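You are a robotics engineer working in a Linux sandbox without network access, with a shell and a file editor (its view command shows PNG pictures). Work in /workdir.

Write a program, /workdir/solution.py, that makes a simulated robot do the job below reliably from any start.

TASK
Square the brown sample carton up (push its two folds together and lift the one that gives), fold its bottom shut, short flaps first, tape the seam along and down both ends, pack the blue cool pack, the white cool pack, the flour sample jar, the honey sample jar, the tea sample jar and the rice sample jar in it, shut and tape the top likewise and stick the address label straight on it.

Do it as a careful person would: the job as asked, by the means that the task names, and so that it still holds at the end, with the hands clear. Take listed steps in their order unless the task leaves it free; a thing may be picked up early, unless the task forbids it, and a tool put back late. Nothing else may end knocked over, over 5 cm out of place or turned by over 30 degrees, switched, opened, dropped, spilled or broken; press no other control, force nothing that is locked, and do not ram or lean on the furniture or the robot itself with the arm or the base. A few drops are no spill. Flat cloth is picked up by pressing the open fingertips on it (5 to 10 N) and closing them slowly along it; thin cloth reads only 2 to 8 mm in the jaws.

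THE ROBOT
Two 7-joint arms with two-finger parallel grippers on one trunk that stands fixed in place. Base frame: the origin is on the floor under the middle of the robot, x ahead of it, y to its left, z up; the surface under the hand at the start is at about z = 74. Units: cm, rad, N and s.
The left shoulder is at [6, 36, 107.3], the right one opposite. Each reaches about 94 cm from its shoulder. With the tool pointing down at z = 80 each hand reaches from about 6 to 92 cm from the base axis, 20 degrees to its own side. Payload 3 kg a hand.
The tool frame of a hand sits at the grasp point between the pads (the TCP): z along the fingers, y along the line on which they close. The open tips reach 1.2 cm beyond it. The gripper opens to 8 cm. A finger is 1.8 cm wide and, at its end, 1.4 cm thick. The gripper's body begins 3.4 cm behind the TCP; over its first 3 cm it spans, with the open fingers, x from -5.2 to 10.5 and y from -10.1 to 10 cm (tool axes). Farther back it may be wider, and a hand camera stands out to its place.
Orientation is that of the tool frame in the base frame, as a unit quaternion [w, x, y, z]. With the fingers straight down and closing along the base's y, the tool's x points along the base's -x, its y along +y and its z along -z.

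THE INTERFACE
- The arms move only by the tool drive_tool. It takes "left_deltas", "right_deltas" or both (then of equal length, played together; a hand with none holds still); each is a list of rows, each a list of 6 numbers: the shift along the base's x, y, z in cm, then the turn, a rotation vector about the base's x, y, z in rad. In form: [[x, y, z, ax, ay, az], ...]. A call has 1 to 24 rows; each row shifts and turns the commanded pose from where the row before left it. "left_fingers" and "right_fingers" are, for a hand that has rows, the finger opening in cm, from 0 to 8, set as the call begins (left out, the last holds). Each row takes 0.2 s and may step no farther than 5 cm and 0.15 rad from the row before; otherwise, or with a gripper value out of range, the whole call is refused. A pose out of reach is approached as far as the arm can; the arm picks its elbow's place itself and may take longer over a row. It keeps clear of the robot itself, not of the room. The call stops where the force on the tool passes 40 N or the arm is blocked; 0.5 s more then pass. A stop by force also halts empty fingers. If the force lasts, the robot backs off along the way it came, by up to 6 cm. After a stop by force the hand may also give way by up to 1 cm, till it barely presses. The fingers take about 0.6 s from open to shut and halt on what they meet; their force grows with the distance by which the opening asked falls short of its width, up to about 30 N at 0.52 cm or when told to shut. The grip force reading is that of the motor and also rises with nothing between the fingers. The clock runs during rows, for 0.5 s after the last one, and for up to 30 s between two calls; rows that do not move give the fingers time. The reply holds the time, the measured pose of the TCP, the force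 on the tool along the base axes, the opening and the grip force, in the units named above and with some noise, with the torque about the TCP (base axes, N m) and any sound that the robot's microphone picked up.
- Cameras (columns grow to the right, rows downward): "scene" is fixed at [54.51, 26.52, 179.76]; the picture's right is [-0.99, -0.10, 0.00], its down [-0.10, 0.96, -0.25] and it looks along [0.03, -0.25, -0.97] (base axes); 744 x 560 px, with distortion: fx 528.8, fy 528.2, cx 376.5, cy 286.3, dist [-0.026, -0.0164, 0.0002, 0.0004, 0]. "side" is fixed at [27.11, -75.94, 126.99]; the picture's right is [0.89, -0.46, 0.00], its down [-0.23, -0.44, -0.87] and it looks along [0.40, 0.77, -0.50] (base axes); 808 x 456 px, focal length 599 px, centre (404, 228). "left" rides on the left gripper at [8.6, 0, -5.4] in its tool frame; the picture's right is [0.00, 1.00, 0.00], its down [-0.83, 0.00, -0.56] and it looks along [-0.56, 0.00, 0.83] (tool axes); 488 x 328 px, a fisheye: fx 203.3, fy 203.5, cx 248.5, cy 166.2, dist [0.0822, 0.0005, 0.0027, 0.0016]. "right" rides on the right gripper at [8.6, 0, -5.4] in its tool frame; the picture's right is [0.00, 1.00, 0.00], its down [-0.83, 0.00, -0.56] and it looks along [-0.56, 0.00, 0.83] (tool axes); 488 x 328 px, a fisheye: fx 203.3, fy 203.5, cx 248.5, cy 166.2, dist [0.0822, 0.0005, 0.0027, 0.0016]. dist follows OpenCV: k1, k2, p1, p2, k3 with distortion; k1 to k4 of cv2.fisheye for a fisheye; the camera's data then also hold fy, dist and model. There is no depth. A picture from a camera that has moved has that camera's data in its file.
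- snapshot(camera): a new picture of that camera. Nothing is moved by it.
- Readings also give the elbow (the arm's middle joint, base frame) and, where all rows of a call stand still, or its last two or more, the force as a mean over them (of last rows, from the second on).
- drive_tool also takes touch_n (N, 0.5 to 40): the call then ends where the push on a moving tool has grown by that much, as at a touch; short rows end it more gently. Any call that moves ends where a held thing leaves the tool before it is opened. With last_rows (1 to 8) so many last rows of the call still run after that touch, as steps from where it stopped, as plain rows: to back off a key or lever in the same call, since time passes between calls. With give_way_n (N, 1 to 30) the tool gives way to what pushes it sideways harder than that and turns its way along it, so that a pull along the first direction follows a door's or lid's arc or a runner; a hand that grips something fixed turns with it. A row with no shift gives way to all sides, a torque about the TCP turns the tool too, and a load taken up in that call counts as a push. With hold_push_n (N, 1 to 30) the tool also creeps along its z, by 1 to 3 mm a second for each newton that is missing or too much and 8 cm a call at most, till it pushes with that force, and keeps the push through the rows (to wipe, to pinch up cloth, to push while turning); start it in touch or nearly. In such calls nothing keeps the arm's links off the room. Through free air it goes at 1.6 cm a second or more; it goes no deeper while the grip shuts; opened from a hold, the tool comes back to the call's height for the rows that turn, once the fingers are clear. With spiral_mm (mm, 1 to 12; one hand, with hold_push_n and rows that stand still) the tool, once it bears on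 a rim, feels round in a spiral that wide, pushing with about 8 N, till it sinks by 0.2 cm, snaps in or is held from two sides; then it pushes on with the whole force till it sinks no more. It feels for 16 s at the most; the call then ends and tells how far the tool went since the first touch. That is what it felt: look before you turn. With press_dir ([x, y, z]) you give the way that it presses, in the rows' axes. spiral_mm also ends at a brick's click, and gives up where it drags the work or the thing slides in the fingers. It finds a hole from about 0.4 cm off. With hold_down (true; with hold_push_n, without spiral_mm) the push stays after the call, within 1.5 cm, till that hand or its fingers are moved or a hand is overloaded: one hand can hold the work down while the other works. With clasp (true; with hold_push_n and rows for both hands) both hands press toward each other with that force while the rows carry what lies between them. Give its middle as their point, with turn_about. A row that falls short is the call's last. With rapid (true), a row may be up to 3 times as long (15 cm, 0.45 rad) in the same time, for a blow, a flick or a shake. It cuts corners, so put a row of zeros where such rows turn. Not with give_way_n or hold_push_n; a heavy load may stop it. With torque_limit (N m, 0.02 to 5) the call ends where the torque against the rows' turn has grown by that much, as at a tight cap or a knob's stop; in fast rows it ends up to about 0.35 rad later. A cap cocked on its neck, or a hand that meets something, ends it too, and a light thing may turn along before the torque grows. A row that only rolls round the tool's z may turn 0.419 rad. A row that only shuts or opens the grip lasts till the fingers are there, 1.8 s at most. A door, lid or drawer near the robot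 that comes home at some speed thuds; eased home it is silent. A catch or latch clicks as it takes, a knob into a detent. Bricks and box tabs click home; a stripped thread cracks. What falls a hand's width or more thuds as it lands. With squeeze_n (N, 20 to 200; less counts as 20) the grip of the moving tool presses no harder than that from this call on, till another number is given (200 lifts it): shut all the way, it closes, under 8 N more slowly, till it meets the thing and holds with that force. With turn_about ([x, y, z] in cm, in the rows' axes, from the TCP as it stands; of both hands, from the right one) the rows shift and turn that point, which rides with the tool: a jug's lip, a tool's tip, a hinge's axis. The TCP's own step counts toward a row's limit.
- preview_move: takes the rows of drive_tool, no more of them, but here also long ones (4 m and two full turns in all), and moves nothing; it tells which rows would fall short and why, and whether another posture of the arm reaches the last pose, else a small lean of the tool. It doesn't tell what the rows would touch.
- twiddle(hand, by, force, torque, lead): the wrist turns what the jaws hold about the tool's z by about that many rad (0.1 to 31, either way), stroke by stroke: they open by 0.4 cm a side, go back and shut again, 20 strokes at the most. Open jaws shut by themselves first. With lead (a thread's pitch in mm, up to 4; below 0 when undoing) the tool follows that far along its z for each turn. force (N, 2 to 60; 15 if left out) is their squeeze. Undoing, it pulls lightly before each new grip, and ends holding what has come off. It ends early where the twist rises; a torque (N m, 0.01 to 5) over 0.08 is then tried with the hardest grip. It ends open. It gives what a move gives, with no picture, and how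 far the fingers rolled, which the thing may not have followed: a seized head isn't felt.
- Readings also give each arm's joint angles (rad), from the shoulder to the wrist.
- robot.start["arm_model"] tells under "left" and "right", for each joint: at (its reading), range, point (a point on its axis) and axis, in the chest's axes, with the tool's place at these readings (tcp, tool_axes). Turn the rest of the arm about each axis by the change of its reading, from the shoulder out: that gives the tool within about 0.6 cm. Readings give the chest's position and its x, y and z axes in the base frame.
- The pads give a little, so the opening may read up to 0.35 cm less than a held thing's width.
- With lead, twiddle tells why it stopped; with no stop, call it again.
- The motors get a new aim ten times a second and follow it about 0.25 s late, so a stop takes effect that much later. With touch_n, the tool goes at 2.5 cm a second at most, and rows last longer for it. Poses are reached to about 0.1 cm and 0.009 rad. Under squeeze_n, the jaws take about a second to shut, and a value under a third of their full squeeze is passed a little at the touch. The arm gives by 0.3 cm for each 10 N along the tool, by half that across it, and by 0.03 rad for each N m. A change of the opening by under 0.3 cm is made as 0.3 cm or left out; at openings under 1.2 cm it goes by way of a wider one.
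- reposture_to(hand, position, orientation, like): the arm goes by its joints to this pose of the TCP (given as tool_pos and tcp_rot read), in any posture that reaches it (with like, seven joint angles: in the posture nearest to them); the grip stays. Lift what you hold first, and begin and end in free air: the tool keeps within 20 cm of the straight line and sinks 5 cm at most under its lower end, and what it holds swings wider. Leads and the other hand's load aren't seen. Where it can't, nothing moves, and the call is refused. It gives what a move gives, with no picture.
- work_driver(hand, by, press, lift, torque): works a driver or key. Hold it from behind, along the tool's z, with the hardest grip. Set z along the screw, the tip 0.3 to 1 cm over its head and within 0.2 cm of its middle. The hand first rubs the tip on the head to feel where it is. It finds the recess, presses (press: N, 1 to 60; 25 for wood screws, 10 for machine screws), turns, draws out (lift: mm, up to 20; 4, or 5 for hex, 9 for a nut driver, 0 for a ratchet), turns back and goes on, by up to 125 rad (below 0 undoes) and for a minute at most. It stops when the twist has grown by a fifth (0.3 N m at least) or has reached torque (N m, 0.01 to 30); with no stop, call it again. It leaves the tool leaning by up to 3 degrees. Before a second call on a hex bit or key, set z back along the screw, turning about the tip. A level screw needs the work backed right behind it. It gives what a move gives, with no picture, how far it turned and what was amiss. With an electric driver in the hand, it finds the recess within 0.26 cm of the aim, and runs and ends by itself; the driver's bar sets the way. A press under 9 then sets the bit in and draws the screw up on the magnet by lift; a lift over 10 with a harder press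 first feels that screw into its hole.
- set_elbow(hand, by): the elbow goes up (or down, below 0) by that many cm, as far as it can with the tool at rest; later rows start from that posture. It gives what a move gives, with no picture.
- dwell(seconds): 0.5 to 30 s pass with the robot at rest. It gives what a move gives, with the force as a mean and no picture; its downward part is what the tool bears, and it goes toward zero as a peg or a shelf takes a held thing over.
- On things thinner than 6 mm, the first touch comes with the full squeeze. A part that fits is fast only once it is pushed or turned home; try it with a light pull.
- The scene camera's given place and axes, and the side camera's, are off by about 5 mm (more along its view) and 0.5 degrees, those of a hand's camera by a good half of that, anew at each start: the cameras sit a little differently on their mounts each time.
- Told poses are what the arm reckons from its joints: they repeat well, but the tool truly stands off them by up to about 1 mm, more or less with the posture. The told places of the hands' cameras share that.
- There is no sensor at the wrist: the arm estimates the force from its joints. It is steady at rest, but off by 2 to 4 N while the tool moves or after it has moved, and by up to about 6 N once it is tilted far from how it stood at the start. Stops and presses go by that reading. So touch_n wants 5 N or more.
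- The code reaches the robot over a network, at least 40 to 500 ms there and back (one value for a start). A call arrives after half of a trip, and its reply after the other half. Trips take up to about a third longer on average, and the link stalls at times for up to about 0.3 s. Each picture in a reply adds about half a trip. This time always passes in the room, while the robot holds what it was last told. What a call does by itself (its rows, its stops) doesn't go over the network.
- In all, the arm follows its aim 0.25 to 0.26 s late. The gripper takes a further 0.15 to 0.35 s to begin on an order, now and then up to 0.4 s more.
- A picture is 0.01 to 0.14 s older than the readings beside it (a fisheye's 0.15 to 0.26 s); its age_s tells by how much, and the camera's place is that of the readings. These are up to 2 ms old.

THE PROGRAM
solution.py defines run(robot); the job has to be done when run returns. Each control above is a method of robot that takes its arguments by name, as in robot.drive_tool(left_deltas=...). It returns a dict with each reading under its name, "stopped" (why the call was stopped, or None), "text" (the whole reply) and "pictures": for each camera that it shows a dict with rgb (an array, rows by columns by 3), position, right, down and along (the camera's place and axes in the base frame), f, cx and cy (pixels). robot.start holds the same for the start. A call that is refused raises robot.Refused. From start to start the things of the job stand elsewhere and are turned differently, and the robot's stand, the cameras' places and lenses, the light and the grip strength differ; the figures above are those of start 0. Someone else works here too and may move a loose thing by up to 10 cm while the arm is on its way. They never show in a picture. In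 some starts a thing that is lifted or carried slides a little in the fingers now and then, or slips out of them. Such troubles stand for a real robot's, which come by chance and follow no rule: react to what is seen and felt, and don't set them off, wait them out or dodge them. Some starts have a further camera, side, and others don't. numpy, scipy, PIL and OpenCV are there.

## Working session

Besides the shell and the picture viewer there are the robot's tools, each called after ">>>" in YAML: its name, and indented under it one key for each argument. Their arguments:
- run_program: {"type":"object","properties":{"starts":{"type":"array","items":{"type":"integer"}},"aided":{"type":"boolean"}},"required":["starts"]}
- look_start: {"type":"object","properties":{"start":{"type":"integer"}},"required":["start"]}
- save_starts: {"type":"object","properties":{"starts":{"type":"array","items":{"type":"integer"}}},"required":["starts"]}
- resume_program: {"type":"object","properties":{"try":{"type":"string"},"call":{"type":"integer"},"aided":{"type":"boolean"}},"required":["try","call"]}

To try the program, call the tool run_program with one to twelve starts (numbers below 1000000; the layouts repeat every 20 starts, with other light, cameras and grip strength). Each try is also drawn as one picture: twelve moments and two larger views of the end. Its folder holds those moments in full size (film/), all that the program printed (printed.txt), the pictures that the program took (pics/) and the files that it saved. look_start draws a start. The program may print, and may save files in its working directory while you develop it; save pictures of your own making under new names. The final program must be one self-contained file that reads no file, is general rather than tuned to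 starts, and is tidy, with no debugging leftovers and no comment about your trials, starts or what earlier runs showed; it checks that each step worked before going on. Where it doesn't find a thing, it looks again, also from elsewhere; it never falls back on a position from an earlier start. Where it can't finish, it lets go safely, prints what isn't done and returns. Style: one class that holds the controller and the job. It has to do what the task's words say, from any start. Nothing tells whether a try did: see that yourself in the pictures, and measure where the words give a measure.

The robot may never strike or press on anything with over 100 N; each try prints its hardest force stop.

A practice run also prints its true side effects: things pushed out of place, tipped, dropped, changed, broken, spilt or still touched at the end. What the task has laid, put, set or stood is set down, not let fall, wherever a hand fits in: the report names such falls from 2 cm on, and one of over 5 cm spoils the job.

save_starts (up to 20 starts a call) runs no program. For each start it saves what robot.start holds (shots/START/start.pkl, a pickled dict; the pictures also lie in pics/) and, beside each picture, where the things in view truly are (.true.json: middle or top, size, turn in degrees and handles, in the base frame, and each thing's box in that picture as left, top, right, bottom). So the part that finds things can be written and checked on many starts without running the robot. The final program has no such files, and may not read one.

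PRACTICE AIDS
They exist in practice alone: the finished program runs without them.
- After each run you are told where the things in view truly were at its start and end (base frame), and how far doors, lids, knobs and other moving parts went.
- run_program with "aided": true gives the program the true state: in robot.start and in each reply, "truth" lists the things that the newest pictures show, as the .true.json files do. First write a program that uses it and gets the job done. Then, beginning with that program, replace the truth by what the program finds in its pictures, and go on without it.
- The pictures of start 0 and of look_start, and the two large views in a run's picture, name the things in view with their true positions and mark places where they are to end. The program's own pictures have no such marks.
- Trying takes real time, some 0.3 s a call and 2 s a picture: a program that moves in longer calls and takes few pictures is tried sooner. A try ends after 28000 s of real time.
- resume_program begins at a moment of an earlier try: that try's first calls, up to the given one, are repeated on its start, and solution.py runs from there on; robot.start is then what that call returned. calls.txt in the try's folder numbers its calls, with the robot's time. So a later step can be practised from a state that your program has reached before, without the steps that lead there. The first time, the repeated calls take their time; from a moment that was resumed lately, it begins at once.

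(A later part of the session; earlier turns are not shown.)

```bash
cd /workdir/dev; cat src/15_cam* src/17_fit*
```

```text
    # ------------------------------------------------------------------ seeing

    @staticmethod
    def pixels(picture, points):
        """Where points of the base frame lie in a picture; nan behind the camera."""
        offset = points - np.asarray(picture['position'])
        x, y, z = (offset @ np.asarray(picture[axis]) for axis in ('right', 'down', 'along'))
        k = picture.get('dist', np.zeros(5))
        if picture.get('model') == 'fisheye':
            radius = np.hypot(x, y) + 1e-9
            angle = np.arctan2(radius, z)
            gain = angle * np.polyval([*k[3::-1], 1], angle ** 2) / radius
            u, v = x * gain, y * gain
        else:
            z = np.where(z > 1, z, np.nan)
            x, y = x / z, y / z
            square = np.where(x * x + y * y < 1.2, x * x + y * y, np.nan)
            gain = np.polyval([k[4], k[1], k[0], 1], square)
            u = x * gain + 2 * k[2] * x * y + k[3] * (square + 2 * x * x)
            v = y * gain + 2 * k[3] * x * y + k[2] * (square + 2 * y * y)
        return picture['f'] * u + picture['cx'], picture.get('fy', picture['f']) * v + picture['cy']

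    def colours(self, picture, points):
        """The colours that a picture shows at a grid of points."""
        u, v = (np.nan_to_num(p, nan=-9).astype(np.float32) for p in self.pixels(picture, points))
        return cv2.remap(picture['rgb'], u, v, cv2.INTER_LINEAR).astype(np.float32) + 2

    def chart(self, picture):
        """The picture as it falls on the table top, with colours relative to the top's own.

        The chart's rows run along x and its columns along y.
        """
        x, y = np.meshgrid(*(np.arange(low, high, CELL) for low, high in CHART), indexing='ij')
        u, v = (np.nan_to_num(p, nan=-9).astype(np.float32)
                for p in self.pixels(picture, np.dstack([x, y, np.full_like(x, TABLE)])))
        rows, columns = picture['rgb'].shape[:2]
        seen = (u > 1) & (u < columns - 2) & (v > 1) & (v < rows - 2)
        if picture.get('model') == 'fisheye':
            seen &= (v < .66 * rows) & (np.hypot(u - columns / 2, v - rows / 2) < .47 * columns)
        rgb = cv2.GaussianBlur(cv2.remap(picture['rgb'], u, v, cv2.INTER_CUBIC).astype(np.float32), (0, 0), .8) + 2
        light = rgb.mean(axis=2)
        tint = rgb / light[..., None]
        grey = seen & (np.abs(tint - 1).max(axis=2) < .16) & (light > 50) & (x > self.edge) & (y > -75) & (y < 48)
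        if grey.sum() < 500:
            raise Trouble('the table is not in view')
        own = np.median(tint[grey], axis=0)
        grey = seen & (np.abs(tint - own).max(axis=2) < .05) & (light > .7 * np.median(light[grey]))
        coarse = np.where(grey, light, np.nan)[::10, ::10]
        nearest = ndimage.distance_transform_edt(np.isnan(coarse), return_distances=False, return_indices=True)
        ground = ndimage.gaussian_filter(ndimage.median_filter(coarse[tuple(nearest)], 11), 1.5)
        rgb /= own * cv2.resize(ground, light.shape[::-1])[..., None]
        return {'eye': np.asarray(picture['position']), 'rgb': rgb, 'seen': seen}

    @staticmethod
    def cells(chart, points):
        """Where points of the base frame lie in a chart, as rows and columns."""
        eye = chart['eye']
        fallen = eye + (points - eye) * ((eye[2] - TABLE) / (eye[2] - points[..., 2]))[..., None]
        return (fallen[..., :2] - np.array(CHART)[:, 0]) / CELL

    @staticmethod
    def place(chart, cell, z):
        """The point at that height which lies at a row and column of a chart."""
        eye = chart['eye']
        fallen = vec(*(np.asarray(cell) * CELL + np.array(CHART)[:, 0]), TABLE)
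        return eye + (fallen - eye) * (eye[2] - z) / (eye[2] - TABLE)


    @staticmethod
    def likeness(chart, colour):
        """How much each cell of a chart has that colour, from 0 to 1."""
        light = chart['rgb'].mean(axis=2)
        tint = chart['rgb'] / light[..., None] - 1
        strength = np.linalg.norm(tint, axis=2)
        if colour == 'any':
            like = np.clip(np.max([(strength - .05) / .07, (light - 1.1) / .15, (.7 - light) / .2], axis=0), 0, 1)
        elif colour in WHITES:
            like = np.clip((light - WHITES[colour]) / .23, 0, 1) * np.clip((.3 - strength) / .1, 0, 1)
        elif colour == 'black':
            like = np.clip((.85 - light) / .35, 0, 1) * np.clip((.4 - strength) / .15, 0, 1)
        else:
            own, spread = vec(*TINTS[colour][0]), TINTS[colour][1]
            share = tint @ unit(own)
            off = np.degrees(np.arccos(np.clip(share / (strength + 1e-6), -1, 1)))
            like = np.clip(1.5 * share / np.linalg.norm(own) - .3, 0, 1) * np.clip(2 - off / spread, 0, 1)
        return np.where(chart['seen'], like, 0).astype(np.float32)

    def contrast(self, chart, like, corners, margin):
        """How well the outline of a convex body parts a colour from its surroundings, at most 1."""
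        hull = cv2.convexHull(self.cells(chart, corners).astype(np.float32))[:, 0].astype(float)
        hull = np.vstack([hull, hull[:1]])
        sides = np.diff(hull, axis=0)
        lengths = np.linalg.norm(sides, axis=1) + 1e-9
        run = np.r_[0, np.cumsum(lengths)]
        marks = (np.arange(96) + .5) / 96 * run[-1]
        side = np.searchsorted(run, marks) - 1
        way = sides[side] / lengths[side, None]
        edge, outward = hull[side] + way * (marks - run[side])[:, None], way[:, ::-1] * (1, -1) * margin / CELL
        inner, outer, *seen = (ndimage.map_coordinates(layer, (edge + k * outward).T, order=1)
                               for layer, k in ((like, -1), (like, 1), (chart['seen'], -2), (chart['seen'], 2)))
        seen = seen[0] & seen[1]
        return float(((inner - outer) * seen).sum() / max(seen.sum(), 60))

    def fit(self, chart, parts, guesses, margin=.4):
        """Finds, from guesses on, the x, y and heading at which convex parts fit their likenesses best, and how well."""
        def misfit(pose, stage):
            return -np.mean([self.contrast(chart, layers[stage], placed(corners, pose), widths[stage])
                             for layers, corners in blurred])

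        size = max(np.linalg.norm(corners[:, :2], axis=1).max() for _, corners in parts)
        widths = max(2 * margin, size / 12), margin
        blurred = [([cv2.GaussianBlur(like, (0, 0), blur / CELL) for blur in (.75 * widths[0], margin / 2)], corners)
                   for like, corners in parts]
        found = []
        for pose in sorted(guesses, key=lambda guess: misfit(guess, 0))[:4]:
            for stage, width in enumerate(widths):
                simplex = pose + np.vstack([0 * X, np.diag([width, width, np.degrees(width / size)])])
                best = optimize.minimize(misfit, pose, (stage,), 'Nelder-Mead', options={
                    'initial_simplex': simplex, 'xatol': .02, 'fatol': 1e-3, 'maxfev': 150})
                pose = best.x
            found.append((-best.fun, pose))
        return max(found, key=lambda pair: pair[0], default=(0, None))

    def patches(self, chart, like, part):
        """The middles of the most marked patches of a colour on the table that are about as large as a part."""
        small, radius = like[::2, ::2], np.ptp(part[:, :2], axis=0).mean() / 2
        inner, outer = (cv2.GaussianBlur(small, (0, 0), k * radius / CELL / 2) for k in (.5, 1.1))
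        relief = inner - outer
        peaks = np.argwhere((relief == ndimage.maximum_filter(relief, int(radius / CELL / 2))) & (relief > .06))
        places = [self.place(chart, 2 * peak, part[:, 2].mean()) for peak in peaks[np.argsort(-relief[tuple(peaks.T)])]]
        return [p for p in places if self.edge + 1 < p[0] < (95 if p[1] > 15 else min(self.back, 95)) and p[1] < self.wall][:6]

    def blank(self, chart, like, corners):
        hull = cv2.convexHull(np.round(self.cells(chart, corners)[:, ::-1]).astype(np.int32))
        cv2.fillConvexPoly(like, hull, 0)

    def sight(self, chart, name, near=False, shape=None):
        """How well a thing shows in a chart, and its x, y and heading; with near, only where it last was."""
        _, headings, *parts = THINGS[name]
        parts = [(self.likeness(chart, colour), corners if shape is None else shape) for colour, corners in parts]
        like, corners = parts[0]
        for other in {'label', 'tape gun'} & set(self.places) - {name}:
            self.blank(chart, like, placed(BODIES[other], self.places[other]))
        if self.middle is not None:
            self.blank(chart, like, self.carton_body(.5))
        if near:
            return self.fit(chart, parts, [self.places[name]])
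        return self.fit(chart, parts, [vec(*(p - placed(corners.mean(axis=0), (0, 0, yaw)))[:2], yaw)
                                       for p in self.patches(chart, like, corners) for yaw in headings])

    def sight_fallen(self, chart, name):
        """How well a jar that may lie any way up shows in a chart, its x, y and heading, and its tilt."""
        lid, whole = (self.likeness(chart, colour) for colour in (THINGS[name][2][0], 'any'))
        whole = np.maximum(whole, lid)
        for body in self.obstacles(name, margin=.5)[1:]:
            self.blank(chart, lid, body)
            self.blank(chart, whole, body)
        found = [(0, None, 0)]
        for guess in self.patches(chart, whole, BODIES[name]):
            cell = np.round(self.cells(chart, guess)).astype(int)
            windows = [cv2.getRectSubPix(like, (91, 91), cell[::-1].tolist()) for like in (lid, whole)]
            for tilt, yaw in [(0, 0), (180, 0)] + [(90, yaw) for yaw in range(0, 360, 12)]:
                masks = self.draw_jar(chart, guess, rot(Z, yaw) @ rot(Y, tilt))
                around = cv2.dilate(masks[1], np.ones((9, 9)))
                error = sum(weight * cv2.matchTemplate(window, mask, cv2.TM_SQDIFF, mask=around)
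                            for window, mask, weight in zip(windows, masks, (1.5, 1))) / masks[1].sum()
                least, _, (column, row), _ = cv2.minMaxLoc(error)
                found.append((1 - least, vec(*self.place(chart, cell + (row, column) - 10, guess[2])[:2], yaw), tilt))
        return max(found, key=lambda option: option[0])

    def draw_jar(self, chart, middle, turn):
        """The cells round its middle in which a chart would show a jar's lid, and those of the whole jar."""
        masks = np.zeros((2, 71, 71), np.float32)
        parts = [(drum(2.3, .85, 2.05) @ turn.T + middle, 1), (drum(2.15, -2.05, .85) @ turn.T + middle, 0)]
        for corners, lid in parts[::-1 if (chart['eye'] - middle) @ turn[:, 2] > 0 else 1]:
            cells = self.cells(chart, corners) - np.round(self.cells(chart, middle)) + 35
            for mask, value in zip(masks, (lid, 1)):
                cv2.fillConvexPoly(mask, cv2.convexHull(np.round(cells[:, ::-1]).astype(np.int32)), value)
        return masks

    def picture(self, camera):
        return self.call('snapshot', camera=camera)['pictures'][camera]

    def look(self, camera):
        return self.chart(self.picture(camera))

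    def view(self, hand, x, y, z=112., spin=180):
        """The picture from a hand that is taken there."""
        self.carry(hand, vec(x, y, z), spin)
        self.go(hand, (vec(x, y, z), None), (None, None), (None, None), width=8)
        return self.picture(hand)

    def spot(self, name, *charts, near=False):
        """Notes where a thing is, if one of the charts shows it. Tells whether one does."""
        least, tilt = THINGS[name][0], None
        if name in self.fallen and 'jar' in name:
            least, (score, place, tilt) = .42, self.sight_fallen(charts[0], name)
        elif name in self.fallen and 'pack' in name:
            score, place, tilt = max(((*self.sight(charts[0], name, near, shape), tilt)
                                      for shape, tilt in ((PACK, 0), (PACK_ON_EDGE, 90))), key=lambda option: option[0])
        else:
            score, place = max((self.sight(chart, name, near) for chart in charts), key=lambda option: option[0])
        self.note('spot', name, round(score, 2), place, tilt)
        if score > least:
            self.places[name] = place
            if tilt is not None:
                self.fallen[name] = tilt
        return score > least

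    def search(self, name):
        """Looks for a thing all over the table, from one place after another. Tells whether it was found."""
        for hand, x, y in (('left', 58, 5), ('left', 40, 25), ('left', 62, 30), ('right', 40, -15), ('right', 66, -15),
                           ('right', 40, -50), ('right', 62, -50)):
            self.retire(*(other for other in HANDS if other != hand))
            if self.spot(name, self.chart(self.view(hand, x, y))):
                return True
        return False

    def find(self, name, hand, height):
        """Where a thing is now, seen from close by."""
        for _ in range(4):
            x, y, _ = self.places[name]
            if self.spot(name, self.chart(self.view(hand, max(x - 4, 32), float(np.clip(y, -68, 38)), height))):
                if np.linalg.norm(self.places[name][:2] - (x, y)) < 4:
                    return self.places[name]
            elif not self.search(name):
                break
        raise Trouble(f'the {name} was not found')

    def measure_table(self, charts):
        """Finds the table's near edge, the wall at its left and the foot of whatever stands at its back."""
        x, y = (np.arange(low, high, CELL) for low, high in CHART)
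        edges, walls, feet = [(.06, self.edge)], [(.06, self.wall)], [self.back]
        for chart in charts:
            rgb = cv2.GaussianBlur(chart['rgb'], (0, 0), 2)
            seen = ndimage.binary_erosion(chart['seen'], iterations=8)
            steps = [np.linalg.norm(np.roll(rgb, 3, axis) - np.roll(rgb, -3, axis), axis=2) for axis in (0, 1)]
            edges += [(np.percentile(steps[0][row, seen[row]], 30), x[row]) for row in np.flatnonzero(x < 55)
                      if seen[row].sum() > 250]
            walls += [(np.percentile(steps[1][rows, column], 30), y[column]) for column in np.flatnonzero(y > 48)
                      if (rows := seen[:, column] & (x > 48)).sum() > 100]
            warm = ((rgb[..., 0] - rgb[..., 2]) / rgb.mean(axis=2) > .06).astype(np.float32) * seen
            for name, body in (('flat carton', block(15.5, 22.5, 74, 75)), ('tape gun', GUN), ('label', FEEDER)):
                self.blank(chart, warm, placed(body, self.places[name]))
            warm = cv2.erode(warm, np.ones((10, 25), np.uint8))[:, (y > -32) & (y < -2)].any(axis=1)
            feet += list(x[warm & (x > self.places['flat carton'][0])][:1] - 1)
        self.edge, self.wall, self.back = max(edges)[1], max(walls)[1], min(feet)

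    def survey(self):
        """Finds all things, and the places where there is room to work."""
        self.retire(*HANDS)
        charts = []
        for x in (36, 58):
            self.both([[(vec(x, y, 112), None) for y in (26, -30)]] * 3, grip={'left': 8, 'right': 8})
            charts += [self.look(hand) for hand in HANDS]
        for name in THINGS:
            if not self.spot(name, *charts) and not self.search(name):
                raise Trouble(f'the {name} was not found')
        self.measure_table(charts)
        self.note('table', self.edge, self.wall, self.back)
        self.work_place = vec(min(max(54, self.edge + 10), self.back - 12), LANE, TABLE)
        x = min(max(57, self.edge + 13), self.back - 17.5)
        self.tape_place = vec(x, LANE + np.interp(x, [48.5, 57], [8, 0]), TABLE)  # the gun has to pass the right shoulder
        self.gun_home = self.places['tape gun']
        self.gun_park = vec(float(np.clip(self.gun_home[0], self.edge + 18, 68)), PARK + 2.83, 0)
        self.retire(*HANDS)

    def check_carton(self):
        """Looks at the carton from before and behind, which cancels the camera's errors. Gives the two pictures.

        Where the hands have put it is known better than it is seen, so its pose is mended only if it is clearly off.
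        """
        body = block(*self.shape[:2], TABLE, self.shape[2])
        self.retire('left')
        for _ in range(3):
            x, y, z = self.at(0, 0, min(self.shape[2] + 24, 120))
            pictures = [self.view('right', *(vec(x, y, z) - 17 * heading(spin - 180)), spin)
                        for spin in (TAPE + 180, TAPE + 360)]
            guesses = [vec(x + i, y + j, self.yaw + turn) for i in range(-8, 9, 4) for j in range(-16, 17, 4)
                       for turn in (-40, -20, 0, 20, 40)]
            fits = [self.fit(chart, [(self.likeness(chart, 'brown'), body)], guesses) for chart in map(self.chart, pictures)]
            score, (*place, yaw) = (np.mean(values, axis=0) for values in zip(*fits))
            off = np.hypot(place[0] - x, place[1] - y)
            self.note('carton', round(score, 2), vec(*place, yaw) - (x, y, self.yaw))
            if score > .3:
                if off > 1.3 or abs(yaw - self.yaw) > 4:
                    self.middle, self.yaw = vec(*place, TABLE), yaw
                if off < 4:
                    self.retire('right')
                    return pictures
        raise Trouble('the carton is not seen as it should stand')
```

```bash
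cd /workdir/dev; sed -n 1,260p src/30_work.py
```

```text
    # ------------------------------------------------------------------ squaring up and turning over

    @staticmethod
    def stop_at(p, left, lean=6):
        """The pose in which the sides of the left fingers stand at a point of the left fold."""
        axes = leaning(left, lean, left)
        return p - axes @ vec(-.9, 0, 1.2), axes

    @staticmethod
    def lifter(p, left):
        """The pose in which the inner edge of the right hand's outer finger lies at a point of the right fold."""
        axes = leaning(-left, 7, np.cross(Z, left))
        return p - axes @ vec(0, -4, 1.2), axes

    @staticmethod
    def corner(angle, left):
        """From the left fold to the right one, with the tube opened by that angle."""
        return -(23.7 + 17 * cos(angle) + .4 * sin(angle)) * left + 17 * sin(angle) * Z

    def clear_fold(self):
        """Slides the flat carton to the right till there is room for the hand at its left fold. Tells its place."""
        for _ in range(3):
            x, y, yaw = self.find('flat carton', 'right', 112)
            left, bodies = heading(yaw + 90), self.obstacles(but='flat carton')
            hand = self.underside(*self.stop_at(vec(x, y, TABLE + .4) + 22.6 * left, left), 4)
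            shift = max((-gone * Y for gone in (0, *np.arange(3., 15))),
                        key=lambda shift: min(self.room(hand + shift, bodies), 1.2 + .6 * shift.any()) + shift[1] / 50
                        - .6 * shift.any())
            self.note('fold', self.room(hand, bodies), shift)
            if not shift.any():
                break
            self.go('right', (vec(x, y, 100), frame(-Z, -heading(yaw))))
            self.drag('right', vec(x, y, 75.1), shift, 8)
            self.places['flat carton'] = self.places['flat carton'] + shift
        return self.places['flat carton']

    def square_up(self):
        """Pushes the two folds together and lifts the right one, and takes the tube to the work place meanwhile."""
        self.middle = self.shape = None
        x, y, yaw = self.clear_fold()
        left = heading(yaw + 90)

        def squeeze():
            return (self.force('left') - self.force('right')) @ left / 2

        def hands(lean=6):
            return self.stop_at(near, left, lean), self.lifter(far, left)

        near, far = vec(x, y, TABLE + 22) + 22.6 * left, vec(x, y, TABLE + 22) - 22.7 * left
        path = [hands()]
        near, far = near - 19 * Z, far - 19 * Z
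        self.both(path + [hands()], grip={'left': 4, 'right': 8})
        near, far = near - 2.62 * Z, far - 2.15 * Z
        self.both([hands()], step=1)
        rest = squeeze()
        for step in [1.4] + [.1] * 16:
            near, far = near - step * left, far + step * left
            self.both([hands()] * 2, step=.3)
            if squeeze() - rest > 5:
                break
        else:
            raise Trouble('the two folds were not felt')
        far = far + 3 * Z + .15 * left
        self.both([hands()], step=.6)
        for _ in range(4):
            far = far + .2 * left
            self.both([hands()] * 2)
            if squeeze() - rest > 28:
                raise Trouble('the fold does not give')
        self.middle, self.yaw = vec(min(self.work_place[0], self.back - 16), LANE, TABLE), WORK
        start, end, path = near - .1 * left, self.at(12.5, 0, near[2]), []
        aside = start - left * max(start[1] - end[1], 0) / left[1]
        for angle in np.arange(20, 81, 2.5):
            slid, turned = np.interp(angle, [28, 45], [0, 1]), np.interp(angle, [42, 65], [0, 1])
            left = heading(90 + yaw * (1 - turned))
            near = start + slid * (aside - start) + turned * (end - aside) + np.interp(angle, [20, 32], [0, 1.2]) * Z
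            far = near + self.corner(angle, left)
            path.append(hands(np.interp(angle, [52, 76], [6, 28])))
        self.both(path, step=2)
        near, far = near - .4 * Z, near + self.corner(82, left) - Z
        self.both([hands(28)], step=.5)
        self.set_creases()
        self.shape = LONG + .2, 13.6, TABLE + 17.7
        self.check_carton()
        del self.places['flat carton']

    def set_creases(self):
        """Bends the tube past square by its upper right corner and holds it there, so that it comes to rest square."""
        def edge(pose):
            return pose[0] + pose[1] @ vec(0, -4, 1.2)

        def arc(start, end):
            return 17 * ((cos(start) - cos(end)) * Y + (sin(end) - sin(start)) * Z)

        if not self.press('right', -Z, 22, 3.5, rest=0 * Z):
            raise Trouble('the tube did not open')
        angle, base = 82., edge(self.pose('right'))[2] + .1 - 17 * sin(82)
        self.shift('left', Y, step=.25)
        self.go('left', (self.aim['left'][0] + 8 * Z, None), (self.aim['left'][0] + 16 * Y + 25 * Z, leaning(Y, 0, Y)))
        for _ in range(20):
            ahead, outward = angle + (4 if angle < 126 else 2), sin(angle) * Z - cos(angle) * Y
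            push = self.force('right') @ outward
            if angle < 100 and push < 5:
                raise Trouble('the tube fell shut again')
            ease = np.clip((push - np.interp(angle, [88, 100, 125], [22, 14, 6])) / 60, -.15, .3)
            self.go('right', (self.aim['right'][0] + arc(angle, ahead) + ease * outward, None), (None, None))
            angle = ahead
            if angle > 115:
                angle = 180 - np.degrees(np.arcsin(min(1, (edge(self.pose('right'))[2] - base + .35 * cos(angle)) / 17)))
            self.note('angle', angle)
            if angle > 134 or angle > 124 and self.force('right') @ (outward - Y) > 18:
                break
        self.wait(16)
        back = [(self.aim['right'][0] + arc(angle, to) + .6 * Z, None) for to in np.linspace(angle, 100, 7)]
        self.go('right', *back, (back[-1][0] + 6 * Z - 3 * Y, None), step=2)

    def roll_over(self, axis, half, centre, size, grasp, roll, to, yaw=0.):
        """Clasps the carton between the fingertips of both hands and sets it down turned by a right angle.

        It is clasped along the axis at the grasp point; size is its half length across that axis and its half height.
        """
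        def hands(point, gap, angle, swivel=0.):
            pair = []
            for outward in (axis, -axis):
                axes = rot(Z, swivel) @ rot(axis, angle) @ leaning(outward, 80, Z)
                pair.append((point + rot(Z, swivel) @ outward * gap - axes @ vec(.9, 0, 1.2), axes))
            return pair

        def squeeze():
            return (self.force('left') - self.force('right')) @ axis / 2

        high = vec(*grasp[:2], max(grasp[2] + 6, min(self.aim[hand][0][2] for hand in HANDS)))
        self.both([hands(high, half + 5, roll), hands(grasp, half + 3, roll)], grip={'left': 3, 'right': 3})
        rest, gap = squeeze(), half + .2
        self.both([hands(grasp, gap, roll)], step=.8)
        for _ in range(6):
            gap -= .22
            self.both([hands(grasp, gap, roll)] * 2)
            if squeeze() - rest > 6.5:
                break
        else:
            raise Trouble('the carton was not felt between the hands')
        path = []
        for part in np.linspace(0, 1, 10):
            middle = centre + part * (to - centre)
            middle[2] = TABLE + size[0] * sin(90 * part) + size[1] * cos(90 * part) + 1.2
            point = middle + rot(Z, yaw * part) @ rot(axis, 90 * part) @ (grasp - centre)
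            path.append(hands(point, gap, roll + 90 * part, yaw * part))
        self.both(path, step=2)
        point = point - 1.1 * Z
        self.both([hands(point, gap, roll + 90, yaw)] * 2, step=.4)
        self.both([hands(point, gap + 1, roll + 90, yaw), hands(point, gap + 4, roll + 90, yaw)], step=1)
        self.middle, self.yaw = to, self.yaw + yaw

    def stand_up(self):
        """Stands the tube on its top flaps."""
        self.roll_over(self.along, END, self.at(0, 0, TABLE + 8.85), (13.6, 8.85),
                       self.at(0, 3, TABLE + 15), -45, self.work_place, WORK - self.yaw)
        self.move(*[[(self.aim[hand][0] + 18 * Z, None)] for hand in HANDS])
        self.shape = LONG + .2, SHORT + .2, self.level + FLAP - .2

    def turn_upright(self):
        """Rolls the carton over an end onto its taped bottom."""
        if self.shape[0] > LONG:
            self.roll_over(self.across, SIDE, self.at(0, 0, TABLE + 9.45), (12.4, 9.45), self.at(-4, 0, 90), -45,
                           self.middle)
            self.shape = 9.45, SHORT + .2, TABLE + 24.8
        self.roll_over(self.across, SIDE, self.at(0, 0, TABLE + 12.4), (9.45, 12.4), self.at(.5, 0, 92.5), -90,
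                       self.middle)
        self.move(*[[(self.aim[hand][0] + 20 * Z, None)] for hand in HANDS])
        self.level = TOP_UP
        self.shape = LONG + .2, SHORT + .2, self.level + FLAP - .2

    def swivel(self, to, yaw):
        """Takes the open carton by a long flap and slides it to another place and heading."""
        def holding(height):
            return self.at(0, -SHORT, self.level + height), frame(-Z, -self.along)

        if np.linalg.norm(to - self.middle) < 2 and abs(yaw - self.yaw) < 3:
            return
        if 'left' not in self.held:
            self.retire('left')
        self.go('right', self.rise('right', self.level + 16), holding(16), width=5)
        self.go('right', holding(6.6), step=2)
        if not .1 < self.grip('right', 0) < .8:
            raise Trouble('the long flap is not in the fingers')
        start, first, path = self.middle, self.yaw, []
        for part in np.linspace(0, 1, 10):
            self.middle, self.yaw = start + part * (to - start), first + part * (yaw - first)
            path.append(holding(6.65))
        self.go('right', *path, turn=.08, step=1.5)
        self.grip('right', 5)
        self.go('right', holding(16))

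    # ------------------------------------------------------------------ folding

    def on_flap(self, hinge, outward, angle, radius, lean, camera, width=8.):
        """The pose in which the inner finger of an open hand lies on a flap that is folded in by that angle."""
        flap, normal = Z * cos(angle) - outward * sin(angle), outward * cos(angle) + Z * sin(angle)
        axes = leaning(outward, lean, camera)
        tip = hinge + radius * flap + normal * (CARD / 2 + .7 * abs(cos(lean + angle)))
        return tip - axes @ vec(0, -(width / 2 + .7) * np.sign(axes[:, 1] @ outward), 1.2), axes

    def fold_short_flaps(self, depth):
        """Bends both short flaps well past level, since they spring back."""
        def hands(angle, off=0., up=0.):
            lean = np.interp(angle, [45, 100, 150], [35, 15, 8])
            return [self.on_flap(self.at(end * (LONG + off), -2.7, self.level - .6 + up), end * self.along,
                                 angle, 4.2, lean, self.across) for end in (1, -1)]

        self.swivel(self.work_place, WORK)
        self.retire('left')
        self.both([hands(0, 8, 14), hands(0, 6), hands(0, 1.5)], grip={'left': 8, 'right': 8})
        self.shape = None
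        self.both([hands(angle) for angle in np.linspace(0, depth, 20)], step=1)
        self.wait(11)
        pushed = self.force('left') + self.force('right')
        self.both([hands(angle) for angle in np.linspace(depth, 60, 6)] + [hands(50, 5, 3), hands(50, 6, 14)], step=2)
        self.note('short', (pushed - self.force('left') - self.force('right')).round(1))

    def on_long_flap(self, side, along, angle, off=0., up=0., radius=5., lean=40.):
        hinge = self.at(along, side * (SHORT + off), self.level - .2 + up)
        return self.on_flap(hinge, side * self.across, angle, radius, lean, -self.along)

    def fold_long_flaps(self):
        """Folds both long flaps at once, so that their pushes cancel. They spring back part of the way."""
        def hands(angle, off=0., up=0.):
            return [self.on_long_flap(side, 0, angle, off, up) for side in (1, -1)]

        self.both([hands(0, 7, 14), hands(0, 5), hands(0, 1.5)], grip={'left': 8, 'right': 8})
        self.both([hands(angle) for angle in np.linspace(0, 94, 19)], step=1.2)
        self.wait(3)
        self.both([hands(70), hands(50), hands(45, 2, 2), hands(45, 8, 10)], step=2)

    def trap_short_flaps(self):
        """Brings the near long flap over the short ones while the right hand holds these down.

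        The contents keep them from being bent far enough to rest level. The left hand turns the flap by its end, since
        a push would slide the carton.
        """
        axes = leaning(-self.across, 14, self.across)

        def holder(across, height):
            return self.at(0, across, self.level + height) - axes @ vec(0, 0, 1.2), axes

        def pincher(angle, off=0., up=0.):
            turn = rot(self.along, angle)
            return self.at(10.5 + off, SHORT, self.level - .2 + up) + 6.8 * turn @ Z, turn @ leaning(self.along, 80, Z)

        self.retire('left')
        self.both([(pincher(0, 10, 10), holder(-1.2, 16)), (pincher(0, 5), holder(-1.2, 5))], grip={'left': 4, 'right': 8})
        self.both([(pincher(0, 3), holder(-2.2, 3.3)), (pincher(0), holder(-2.2, -.6))], step=1)
        if not .1 < self.grip('left', 0) < .8:
            raise Trouble('the long flap is not in the fingers')
        self.go('left', *[pincher(angle) for angle in np.linspace(4, 70, 18)])
        self.go('right', holder(-2.6, 3), holder(-4, 10), holder(-4, 18))
        self.wait(8)
        self.go('left', *[pincher(angle) for angle in range(62, 37, -6)])
        self.grip('left', 2.5)
        self.go('left', pincher(38, 6), pincher(20, 10, 14), step=2)
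```

```bash
cd /workdir/dev; sed -n 261,510p src/30_work.py
```

```text
    def fold_top_flaps(self):
        """Folds the near long flap on and holds the carton by it while the far one is folded."""
        def near(angle, off=0., up=0.):
            return self.on_long_flap(1, 0, angle, off, up)

        def far(angle, off=0., up=0.):
            return self.on_long_flap(-1, 0, angle, off, up, np.interp(angle, [45, 80], [7, 5]))

        self.both([(near(20, 7, 14), far(0, 7, 14)), (near(20, 4), far(0, 5)), (near(20), far(0, 2))],
                  grip={'left': 8, 'right': 8})
        rest = self.force('left')
        self.go('left', *[near(angle) for angle in range(25, 91, 5)], (None, None), step=1.2)
        if not self.press('left', -Z, 22, 2.5, rest=rest):
            raise Trouble('the near long flap is not under the left hand')
        self.go('right', *[far(angle) for angle in range(0, 96, 5)], step=1.2)
        self.wait(3)
        self.both([(near(*pose), far(*pose)) for pose in ((70,), (50,), (45, 2, 2), (45, 8, 10))], step=2)

    def shut_bottom(self):
        self.attempt(self.fold_short_flaps, 150)
        self.attempt(self.swivel, self.tape_place, TAPE)
        self.attempt(self.fold_long_flaps)

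    def shut_top(self):
        self.attempt(self.fold_short_flaps, 122)
        self.attempt(self.trap_short_flaps)
        self.attempt(self.swivel, self.tape_place, TAPE)
        self.attempt(self.fold_top_flaps)

    def hold_seam(self):
        """The left hand presses both long flaps down at the near end, a finger on each."""
        axes = leaning(-self.along, 9, -self.along)

        def holder(height):
            return self.at(-8.8, 0, self.level + height) - axes @ vec(.9, 0, 1.2), axes

        self.go('left', holder(12), holder(7), (None, None), width=6)
        rest = self.force('left')
        self.go('left', holder(.1), (None, None), step=.8)
        if not self.press('left', -Z, 19, 2.5, rest=rest):
            raise Trouble('the long flaps are not under the left hand')

    # ------------------------------------------------------------------ taping

    @staticmethod
    def on_handle(place):
        """The pose in which the tape gun is held where it lies."""
        return placed(vec(-7.4, -2.83, 76.9), place), frame(-Z, -heading(place[2]))

    def handle_line(self):
        """The way that the held gun's handle runs and where it passes the pads, in the tool's axes, if it shows.

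        The camera sees it from close by, so its width in the picture tells how far off it is.
        """
        picture = self.picture('right')
        p, axes = self.pose('right')
        eye = (np.asarray(picture['position']) - p) @ axes
        grid = np.dstack(np.broadcast_arrays(np.arange(2, 8.3, .25)[:, None], np.arange(-4, 4, .01), -1.7))
        rgb = self.colours(picture, grid @ axes.T + p)
        points = []
        for row, redness in zip(grid, ndimage.gaussian_filter1d(rgb @ (1, -2, 1) / rgb.sum(axis=2), 2)):
            middle = np.median(redness[360:440])
            runs = ndimage.label(redness > middle / 2)[0]
            if middle > .1 and runs[400]:
                ends = row[runs == runs[400]][[0, -1]]
                points.append(eye + (ends.mean(axis=0) - eye) * 2.2 / (ends[1, 1] - ends[0, 1] + 1e-6))
        if len(points) < 15:
            return None
        points = np.array(points)
        slopes = [stats.theilslopes(points[:, k], points[:, 0])[0] for k in (1, 2)]
        way = vec(1, *slopes)
        return unit(way), np.median(points - points[:, :1] * way, axis=0)

    def gauge_gun(self):
        """Notes how the gun has turned and sunk in the fingers since it was taken. Tells whether it is fit for use."""
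        line = self.handle_line()
        if line is None:
            return False
        turn, sunk = Rotation.align_vectors(line[:1], self.gun_taken[:1])[0], (line[1] - self.gun_taken[1])[2]
        self.note('gauge', np.degrees(turn.as_rotvec()), sunk)
        if abs(sunk) > 1.2:
            return False
        if np.degrees((turn * Rotation.from_matrix(self.gun_turn.T)).magnitude()) > 4 or abs(sunk - self.gun_sunk) > .5:
            self.gun_turn, self.gun_sunk = turn.as_matrix(), sunk
        return np.degrees(turn.magnitude()) < 10.5

    def with_gun(self, p, axes):
        """The pose that puts the gun where a hand that held it true would put it from this pose."""
        return p - self.gun_sunk * axes[:, 2], axes @ self.gun_turn.T

    def take_gun(self):
        """Grips the tape gun where it lies."""
        p, axes = self.on_handle(self.find('tape gun', 'right', 100))
        self.go('right', (p + 20 * Z, axes), (p + 5 * Z, axes), width=6)
        if self.go('right', (p, axes), step=.5, touch_n=12) or not 1.8 < self.grip('right', 0) < 2.5:
            self.grip('right', 6)
            raise Trouble('the tape gun is not in the fingers')
        self.held['right'] = 'tape gun', p + .1 * Z, axes
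        self.gun_taken, self.gun_turn, self.gun_sunk, self.gun_reach = self.handle_line(), np.eye(3), 0, 17.86
        if self.gun_taken is None:
            raise Trouble('the tape gun is not seen in the fingers')

    def lay_gun(self, place):
        if 'right' not in self.held:
            self.take_gun()
            self.shift('right', 3 * Z, step=1)
        else:
            self.go('right', self.gun_beside(90), self.gun_beside(0), step=3, turn=.1)
        p, axes = self.on_handle(place)
        self.set_down('right', p + .1 * Z, axes)
        self.places['tape gun'] = place
        x, y, turn = self.find('tape gun', 'right', 100) - place
        if np.hypot(x, y) > 2.5 or cos(turn) < cos(15):
            raise Trouble('the tape gun does not lie where it was put')

    def gun_at(self, along, height, pitch):
        """The pose that puts the gun's roller there on the seam's plane, with the handle raised by that angle."""
        nose = cos(pitch) * self.along - sin(pitch) * Z
        back = sin(pitch) * self.along + cos(pitch) * Z
        return self.with_gun(self.at(along, 0, self.level + height) - self.gun_reach * nose + 3.08 * back,
                             frame(np.cross(back, nose), -nose))

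    def gun_beside(self, roll):
        """The pose just over the table beside the carton in which the gun is rolled that far from lying to standing."""
        return self.with_gun(vec(self.middle[0] - 5, -53, 79.8 + .08 * roll), rot(self.along, roll) @ frame(-Z, -self.along))

    def roll_on(self, along, height, pitch, way, reach, rest):
        """Rolls to a place and pushes on from there till more tape is heard to take hold. Tells how far it pushed.

        The gun gives in the fingers at little more than the push that the tape needs, and the push then fades.
        """
        start, axes = self.gun_at(along, height, pitch)
        self.heard = ''
        for gone in np.arange(0, reach, .2):
            self.go('right', (start + gone * way, axes), (None, None), (None, None), step=.4, turn=.06)
            if 'rip' in self.heard or (rest - self.force('right')) @ way > 8:
                break
        self.note('roll', height, round(gone, 1), self.heard, round((rest - self.force('right')) @ way, 1))
        return gone

    def hover(self, *spots):
        """Takes the roller through places off the carton. Gives the force that is then read."""
        self.go('right', *[self.gun_at(*spot) for spot in spots], (None, None), (None, None), step=.6, turn=.06)
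        return self.force('right')

    def tape_seam(self):
        """Rolls the tape up the far end, along the seam and down the near end, and cuts it there."""
        self.retire('right')
        self.take_gun()
        self.hold_seam()
        self.shift('right', 2.7 * Z, step=1)
        p, axes = self.gun_at(6, 4, 86)
        self.go('right', self.gun_beside(0), self.gun_beside(90), (p - 18 * self.across, axes), self.gun_at(END + 4, 4, 86),
                step=3, turn=.1)
        if not self.gauge_gun():
            raise Trouble('the tape gun has turned in the fingers')
        self.tape_far_end()
        self.gauge_gun()
        self.tape_top()
        self.gauge_gun()
        self.tape_near_end()
        self.shift('right', -18 * self.across + 6 * self.along)
        self.shift('left', 3 * Z, step=1.5)

    def tape_far_end(self):
        self.go('right', self.gun_at(END + 4, 4, 86), self.gun_at(END + 3.5, -4.5, 86), step=3, turn=.1)
        rest = self.hover((END + 2.4, -4.5, 86))
        wall = along = END + 2.2 - self.roll_on(END + 2.2, -4.5, 86, -self.along, 2.1, rest)
        for height in (-2.7, -1):
            along -= self.roll_on(along - .1, height, 86, -self.along, .7, rest) + .1
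        self.hover((along, -.4, 86), (wall - .2, .9, 86), (wall - .4, 1.8, 86))

    def tape_top(self):
        rest = self.hover((END - .6, 1.7, 86))
        top = 1.25 - self.roll_on(END - .6, 1.5, 86, -Z, 1.7, rest)
        self.go('right', self.gun_at(END - .6, top, 86), self.gun_at(END - 3, top, 88), self.gun_at(END - 7.6, top, 88),
                step=.6)
        if 'rip' not in self.heard and not self.taped:
            raise Trouble('the tape has not taken hold')
        self.taped = True
        self.hold_side()
        self.gun_reach += top - .87
        self.go('right', *[self.gun_at(*spot) for spot in ((0, .75, 70), (-6, .55, 52), (-END + .2, .4, 40))],
                step=1, turn=.06)
        self.note('rips top', self.heard.count('rip'), round(top, 1))
        self.hover((-END - 1.5, .4, 40), (-END - 2.7, .3, 40))

    def tape_near_end(self):
        """The lower the handle, the harder the roller can push; but near the robot the handle has to stay up."""
        pitch, along = np.interp(self.middle[0], [48.5, 56], [38, 24]), -END - 1.8
        rest = self.hover((-END - 3, -1, pitch), (-END - 2, -1, pitch))
        for height, handle, reach in ((-1, pitch, 2.1), (-2.8, pitch, .9), (-4.6, 40, .7)):
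            along += self.roll_on(along, height, handle, self.along, reach, rest)
        for pitch in range(44, 63, 3):
            self.heard = ''
            self.go('right', self.gun_at(along, -4.6, pitch), turn=.04)
            if 'snap' in self.heard:
                break
        else:
            raise Trouble('the tape was not cut')
        self.go('right', self.gun_at(-END - 4.8, -4.4, pitch), self.gun_at(-END - 4.8, 5, pitch), step=1.5)

    def hold_side(self):
        """The tape now holds the flaps; the left hand makes way for the gun and holds the carton by its edge."""
        axes = leaning(self.across, 12, self.across)

        def holder(along, across, height):
            return self.at(along, across, self.level + height) - axes @ vec(.9, 0, 1.2), axes

        self.shift('left', 2 * Z, step=.7)
        self.go('left', (self.aim['left'][0] + 6 * self.across, None), holder(-7, 11, 2), holder(0, 8.3, 2),
                holder(0, 8.3, .5), (None, None), width=8, step=3)
        if not self.press('left', -Z, 15, 1.5):
            raise Trouble('the carton is not under the left hand')

    def bare_stretches(self, pictures):
        """The stretches of the seam that show no tape in the pictures from before and behind. Tape is redder than card."""
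        along, across = np.meshgrid(np.arange(-1, 1, .2), np.arange(-7, 7, .2))
        bare = []
        for picture, end, name in zip(pictures, (-1, 1), ('near', 'far')):
            for run in (1.5, 4.5, 7.5, 10.5, END + 1.7, END + 3):
                points = (self.at(0, 0, self.level) + end * np.minimum(run + along, END)[..., None] * self.along
                          + across[..., None] * self.across - np.maximum(run + along - END, 0)[..., None] * Z)
                rgb = self.colours(picture, points)
                redness = (rgb[..., 0] - rgb[..., 1]) / rgb.sum(axis=2)
                ratio = np.median(redness[np.abs(across) < 1.2]) / np.median(redness[np.abs(across) > 4])
                self.note('strip', name, round(run, 1), round(ratio, 2))
                if not ratio > 1.13:
                    bare.append(f'the {name} ' + ('end' if run > END else 'half'))
        return sorted(set(bare))

    def tape(self, gun_place):
        """Tapes the shut face and lays the gun down; again, if the strip then shows a gap."""
        self.taped = False
        for _ in range(3):
            self.attempt(self.tape_seam)
            self.attempt(self.lay_gun, gun_place)
            self.shape = END, SIDE, self.level
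            bare = self.bare_stretches(self.attempt(self.check_carton))
            if not bare:
                return
        raise Stuck('no tape is seen on ' + ' and '.join(bare))
```

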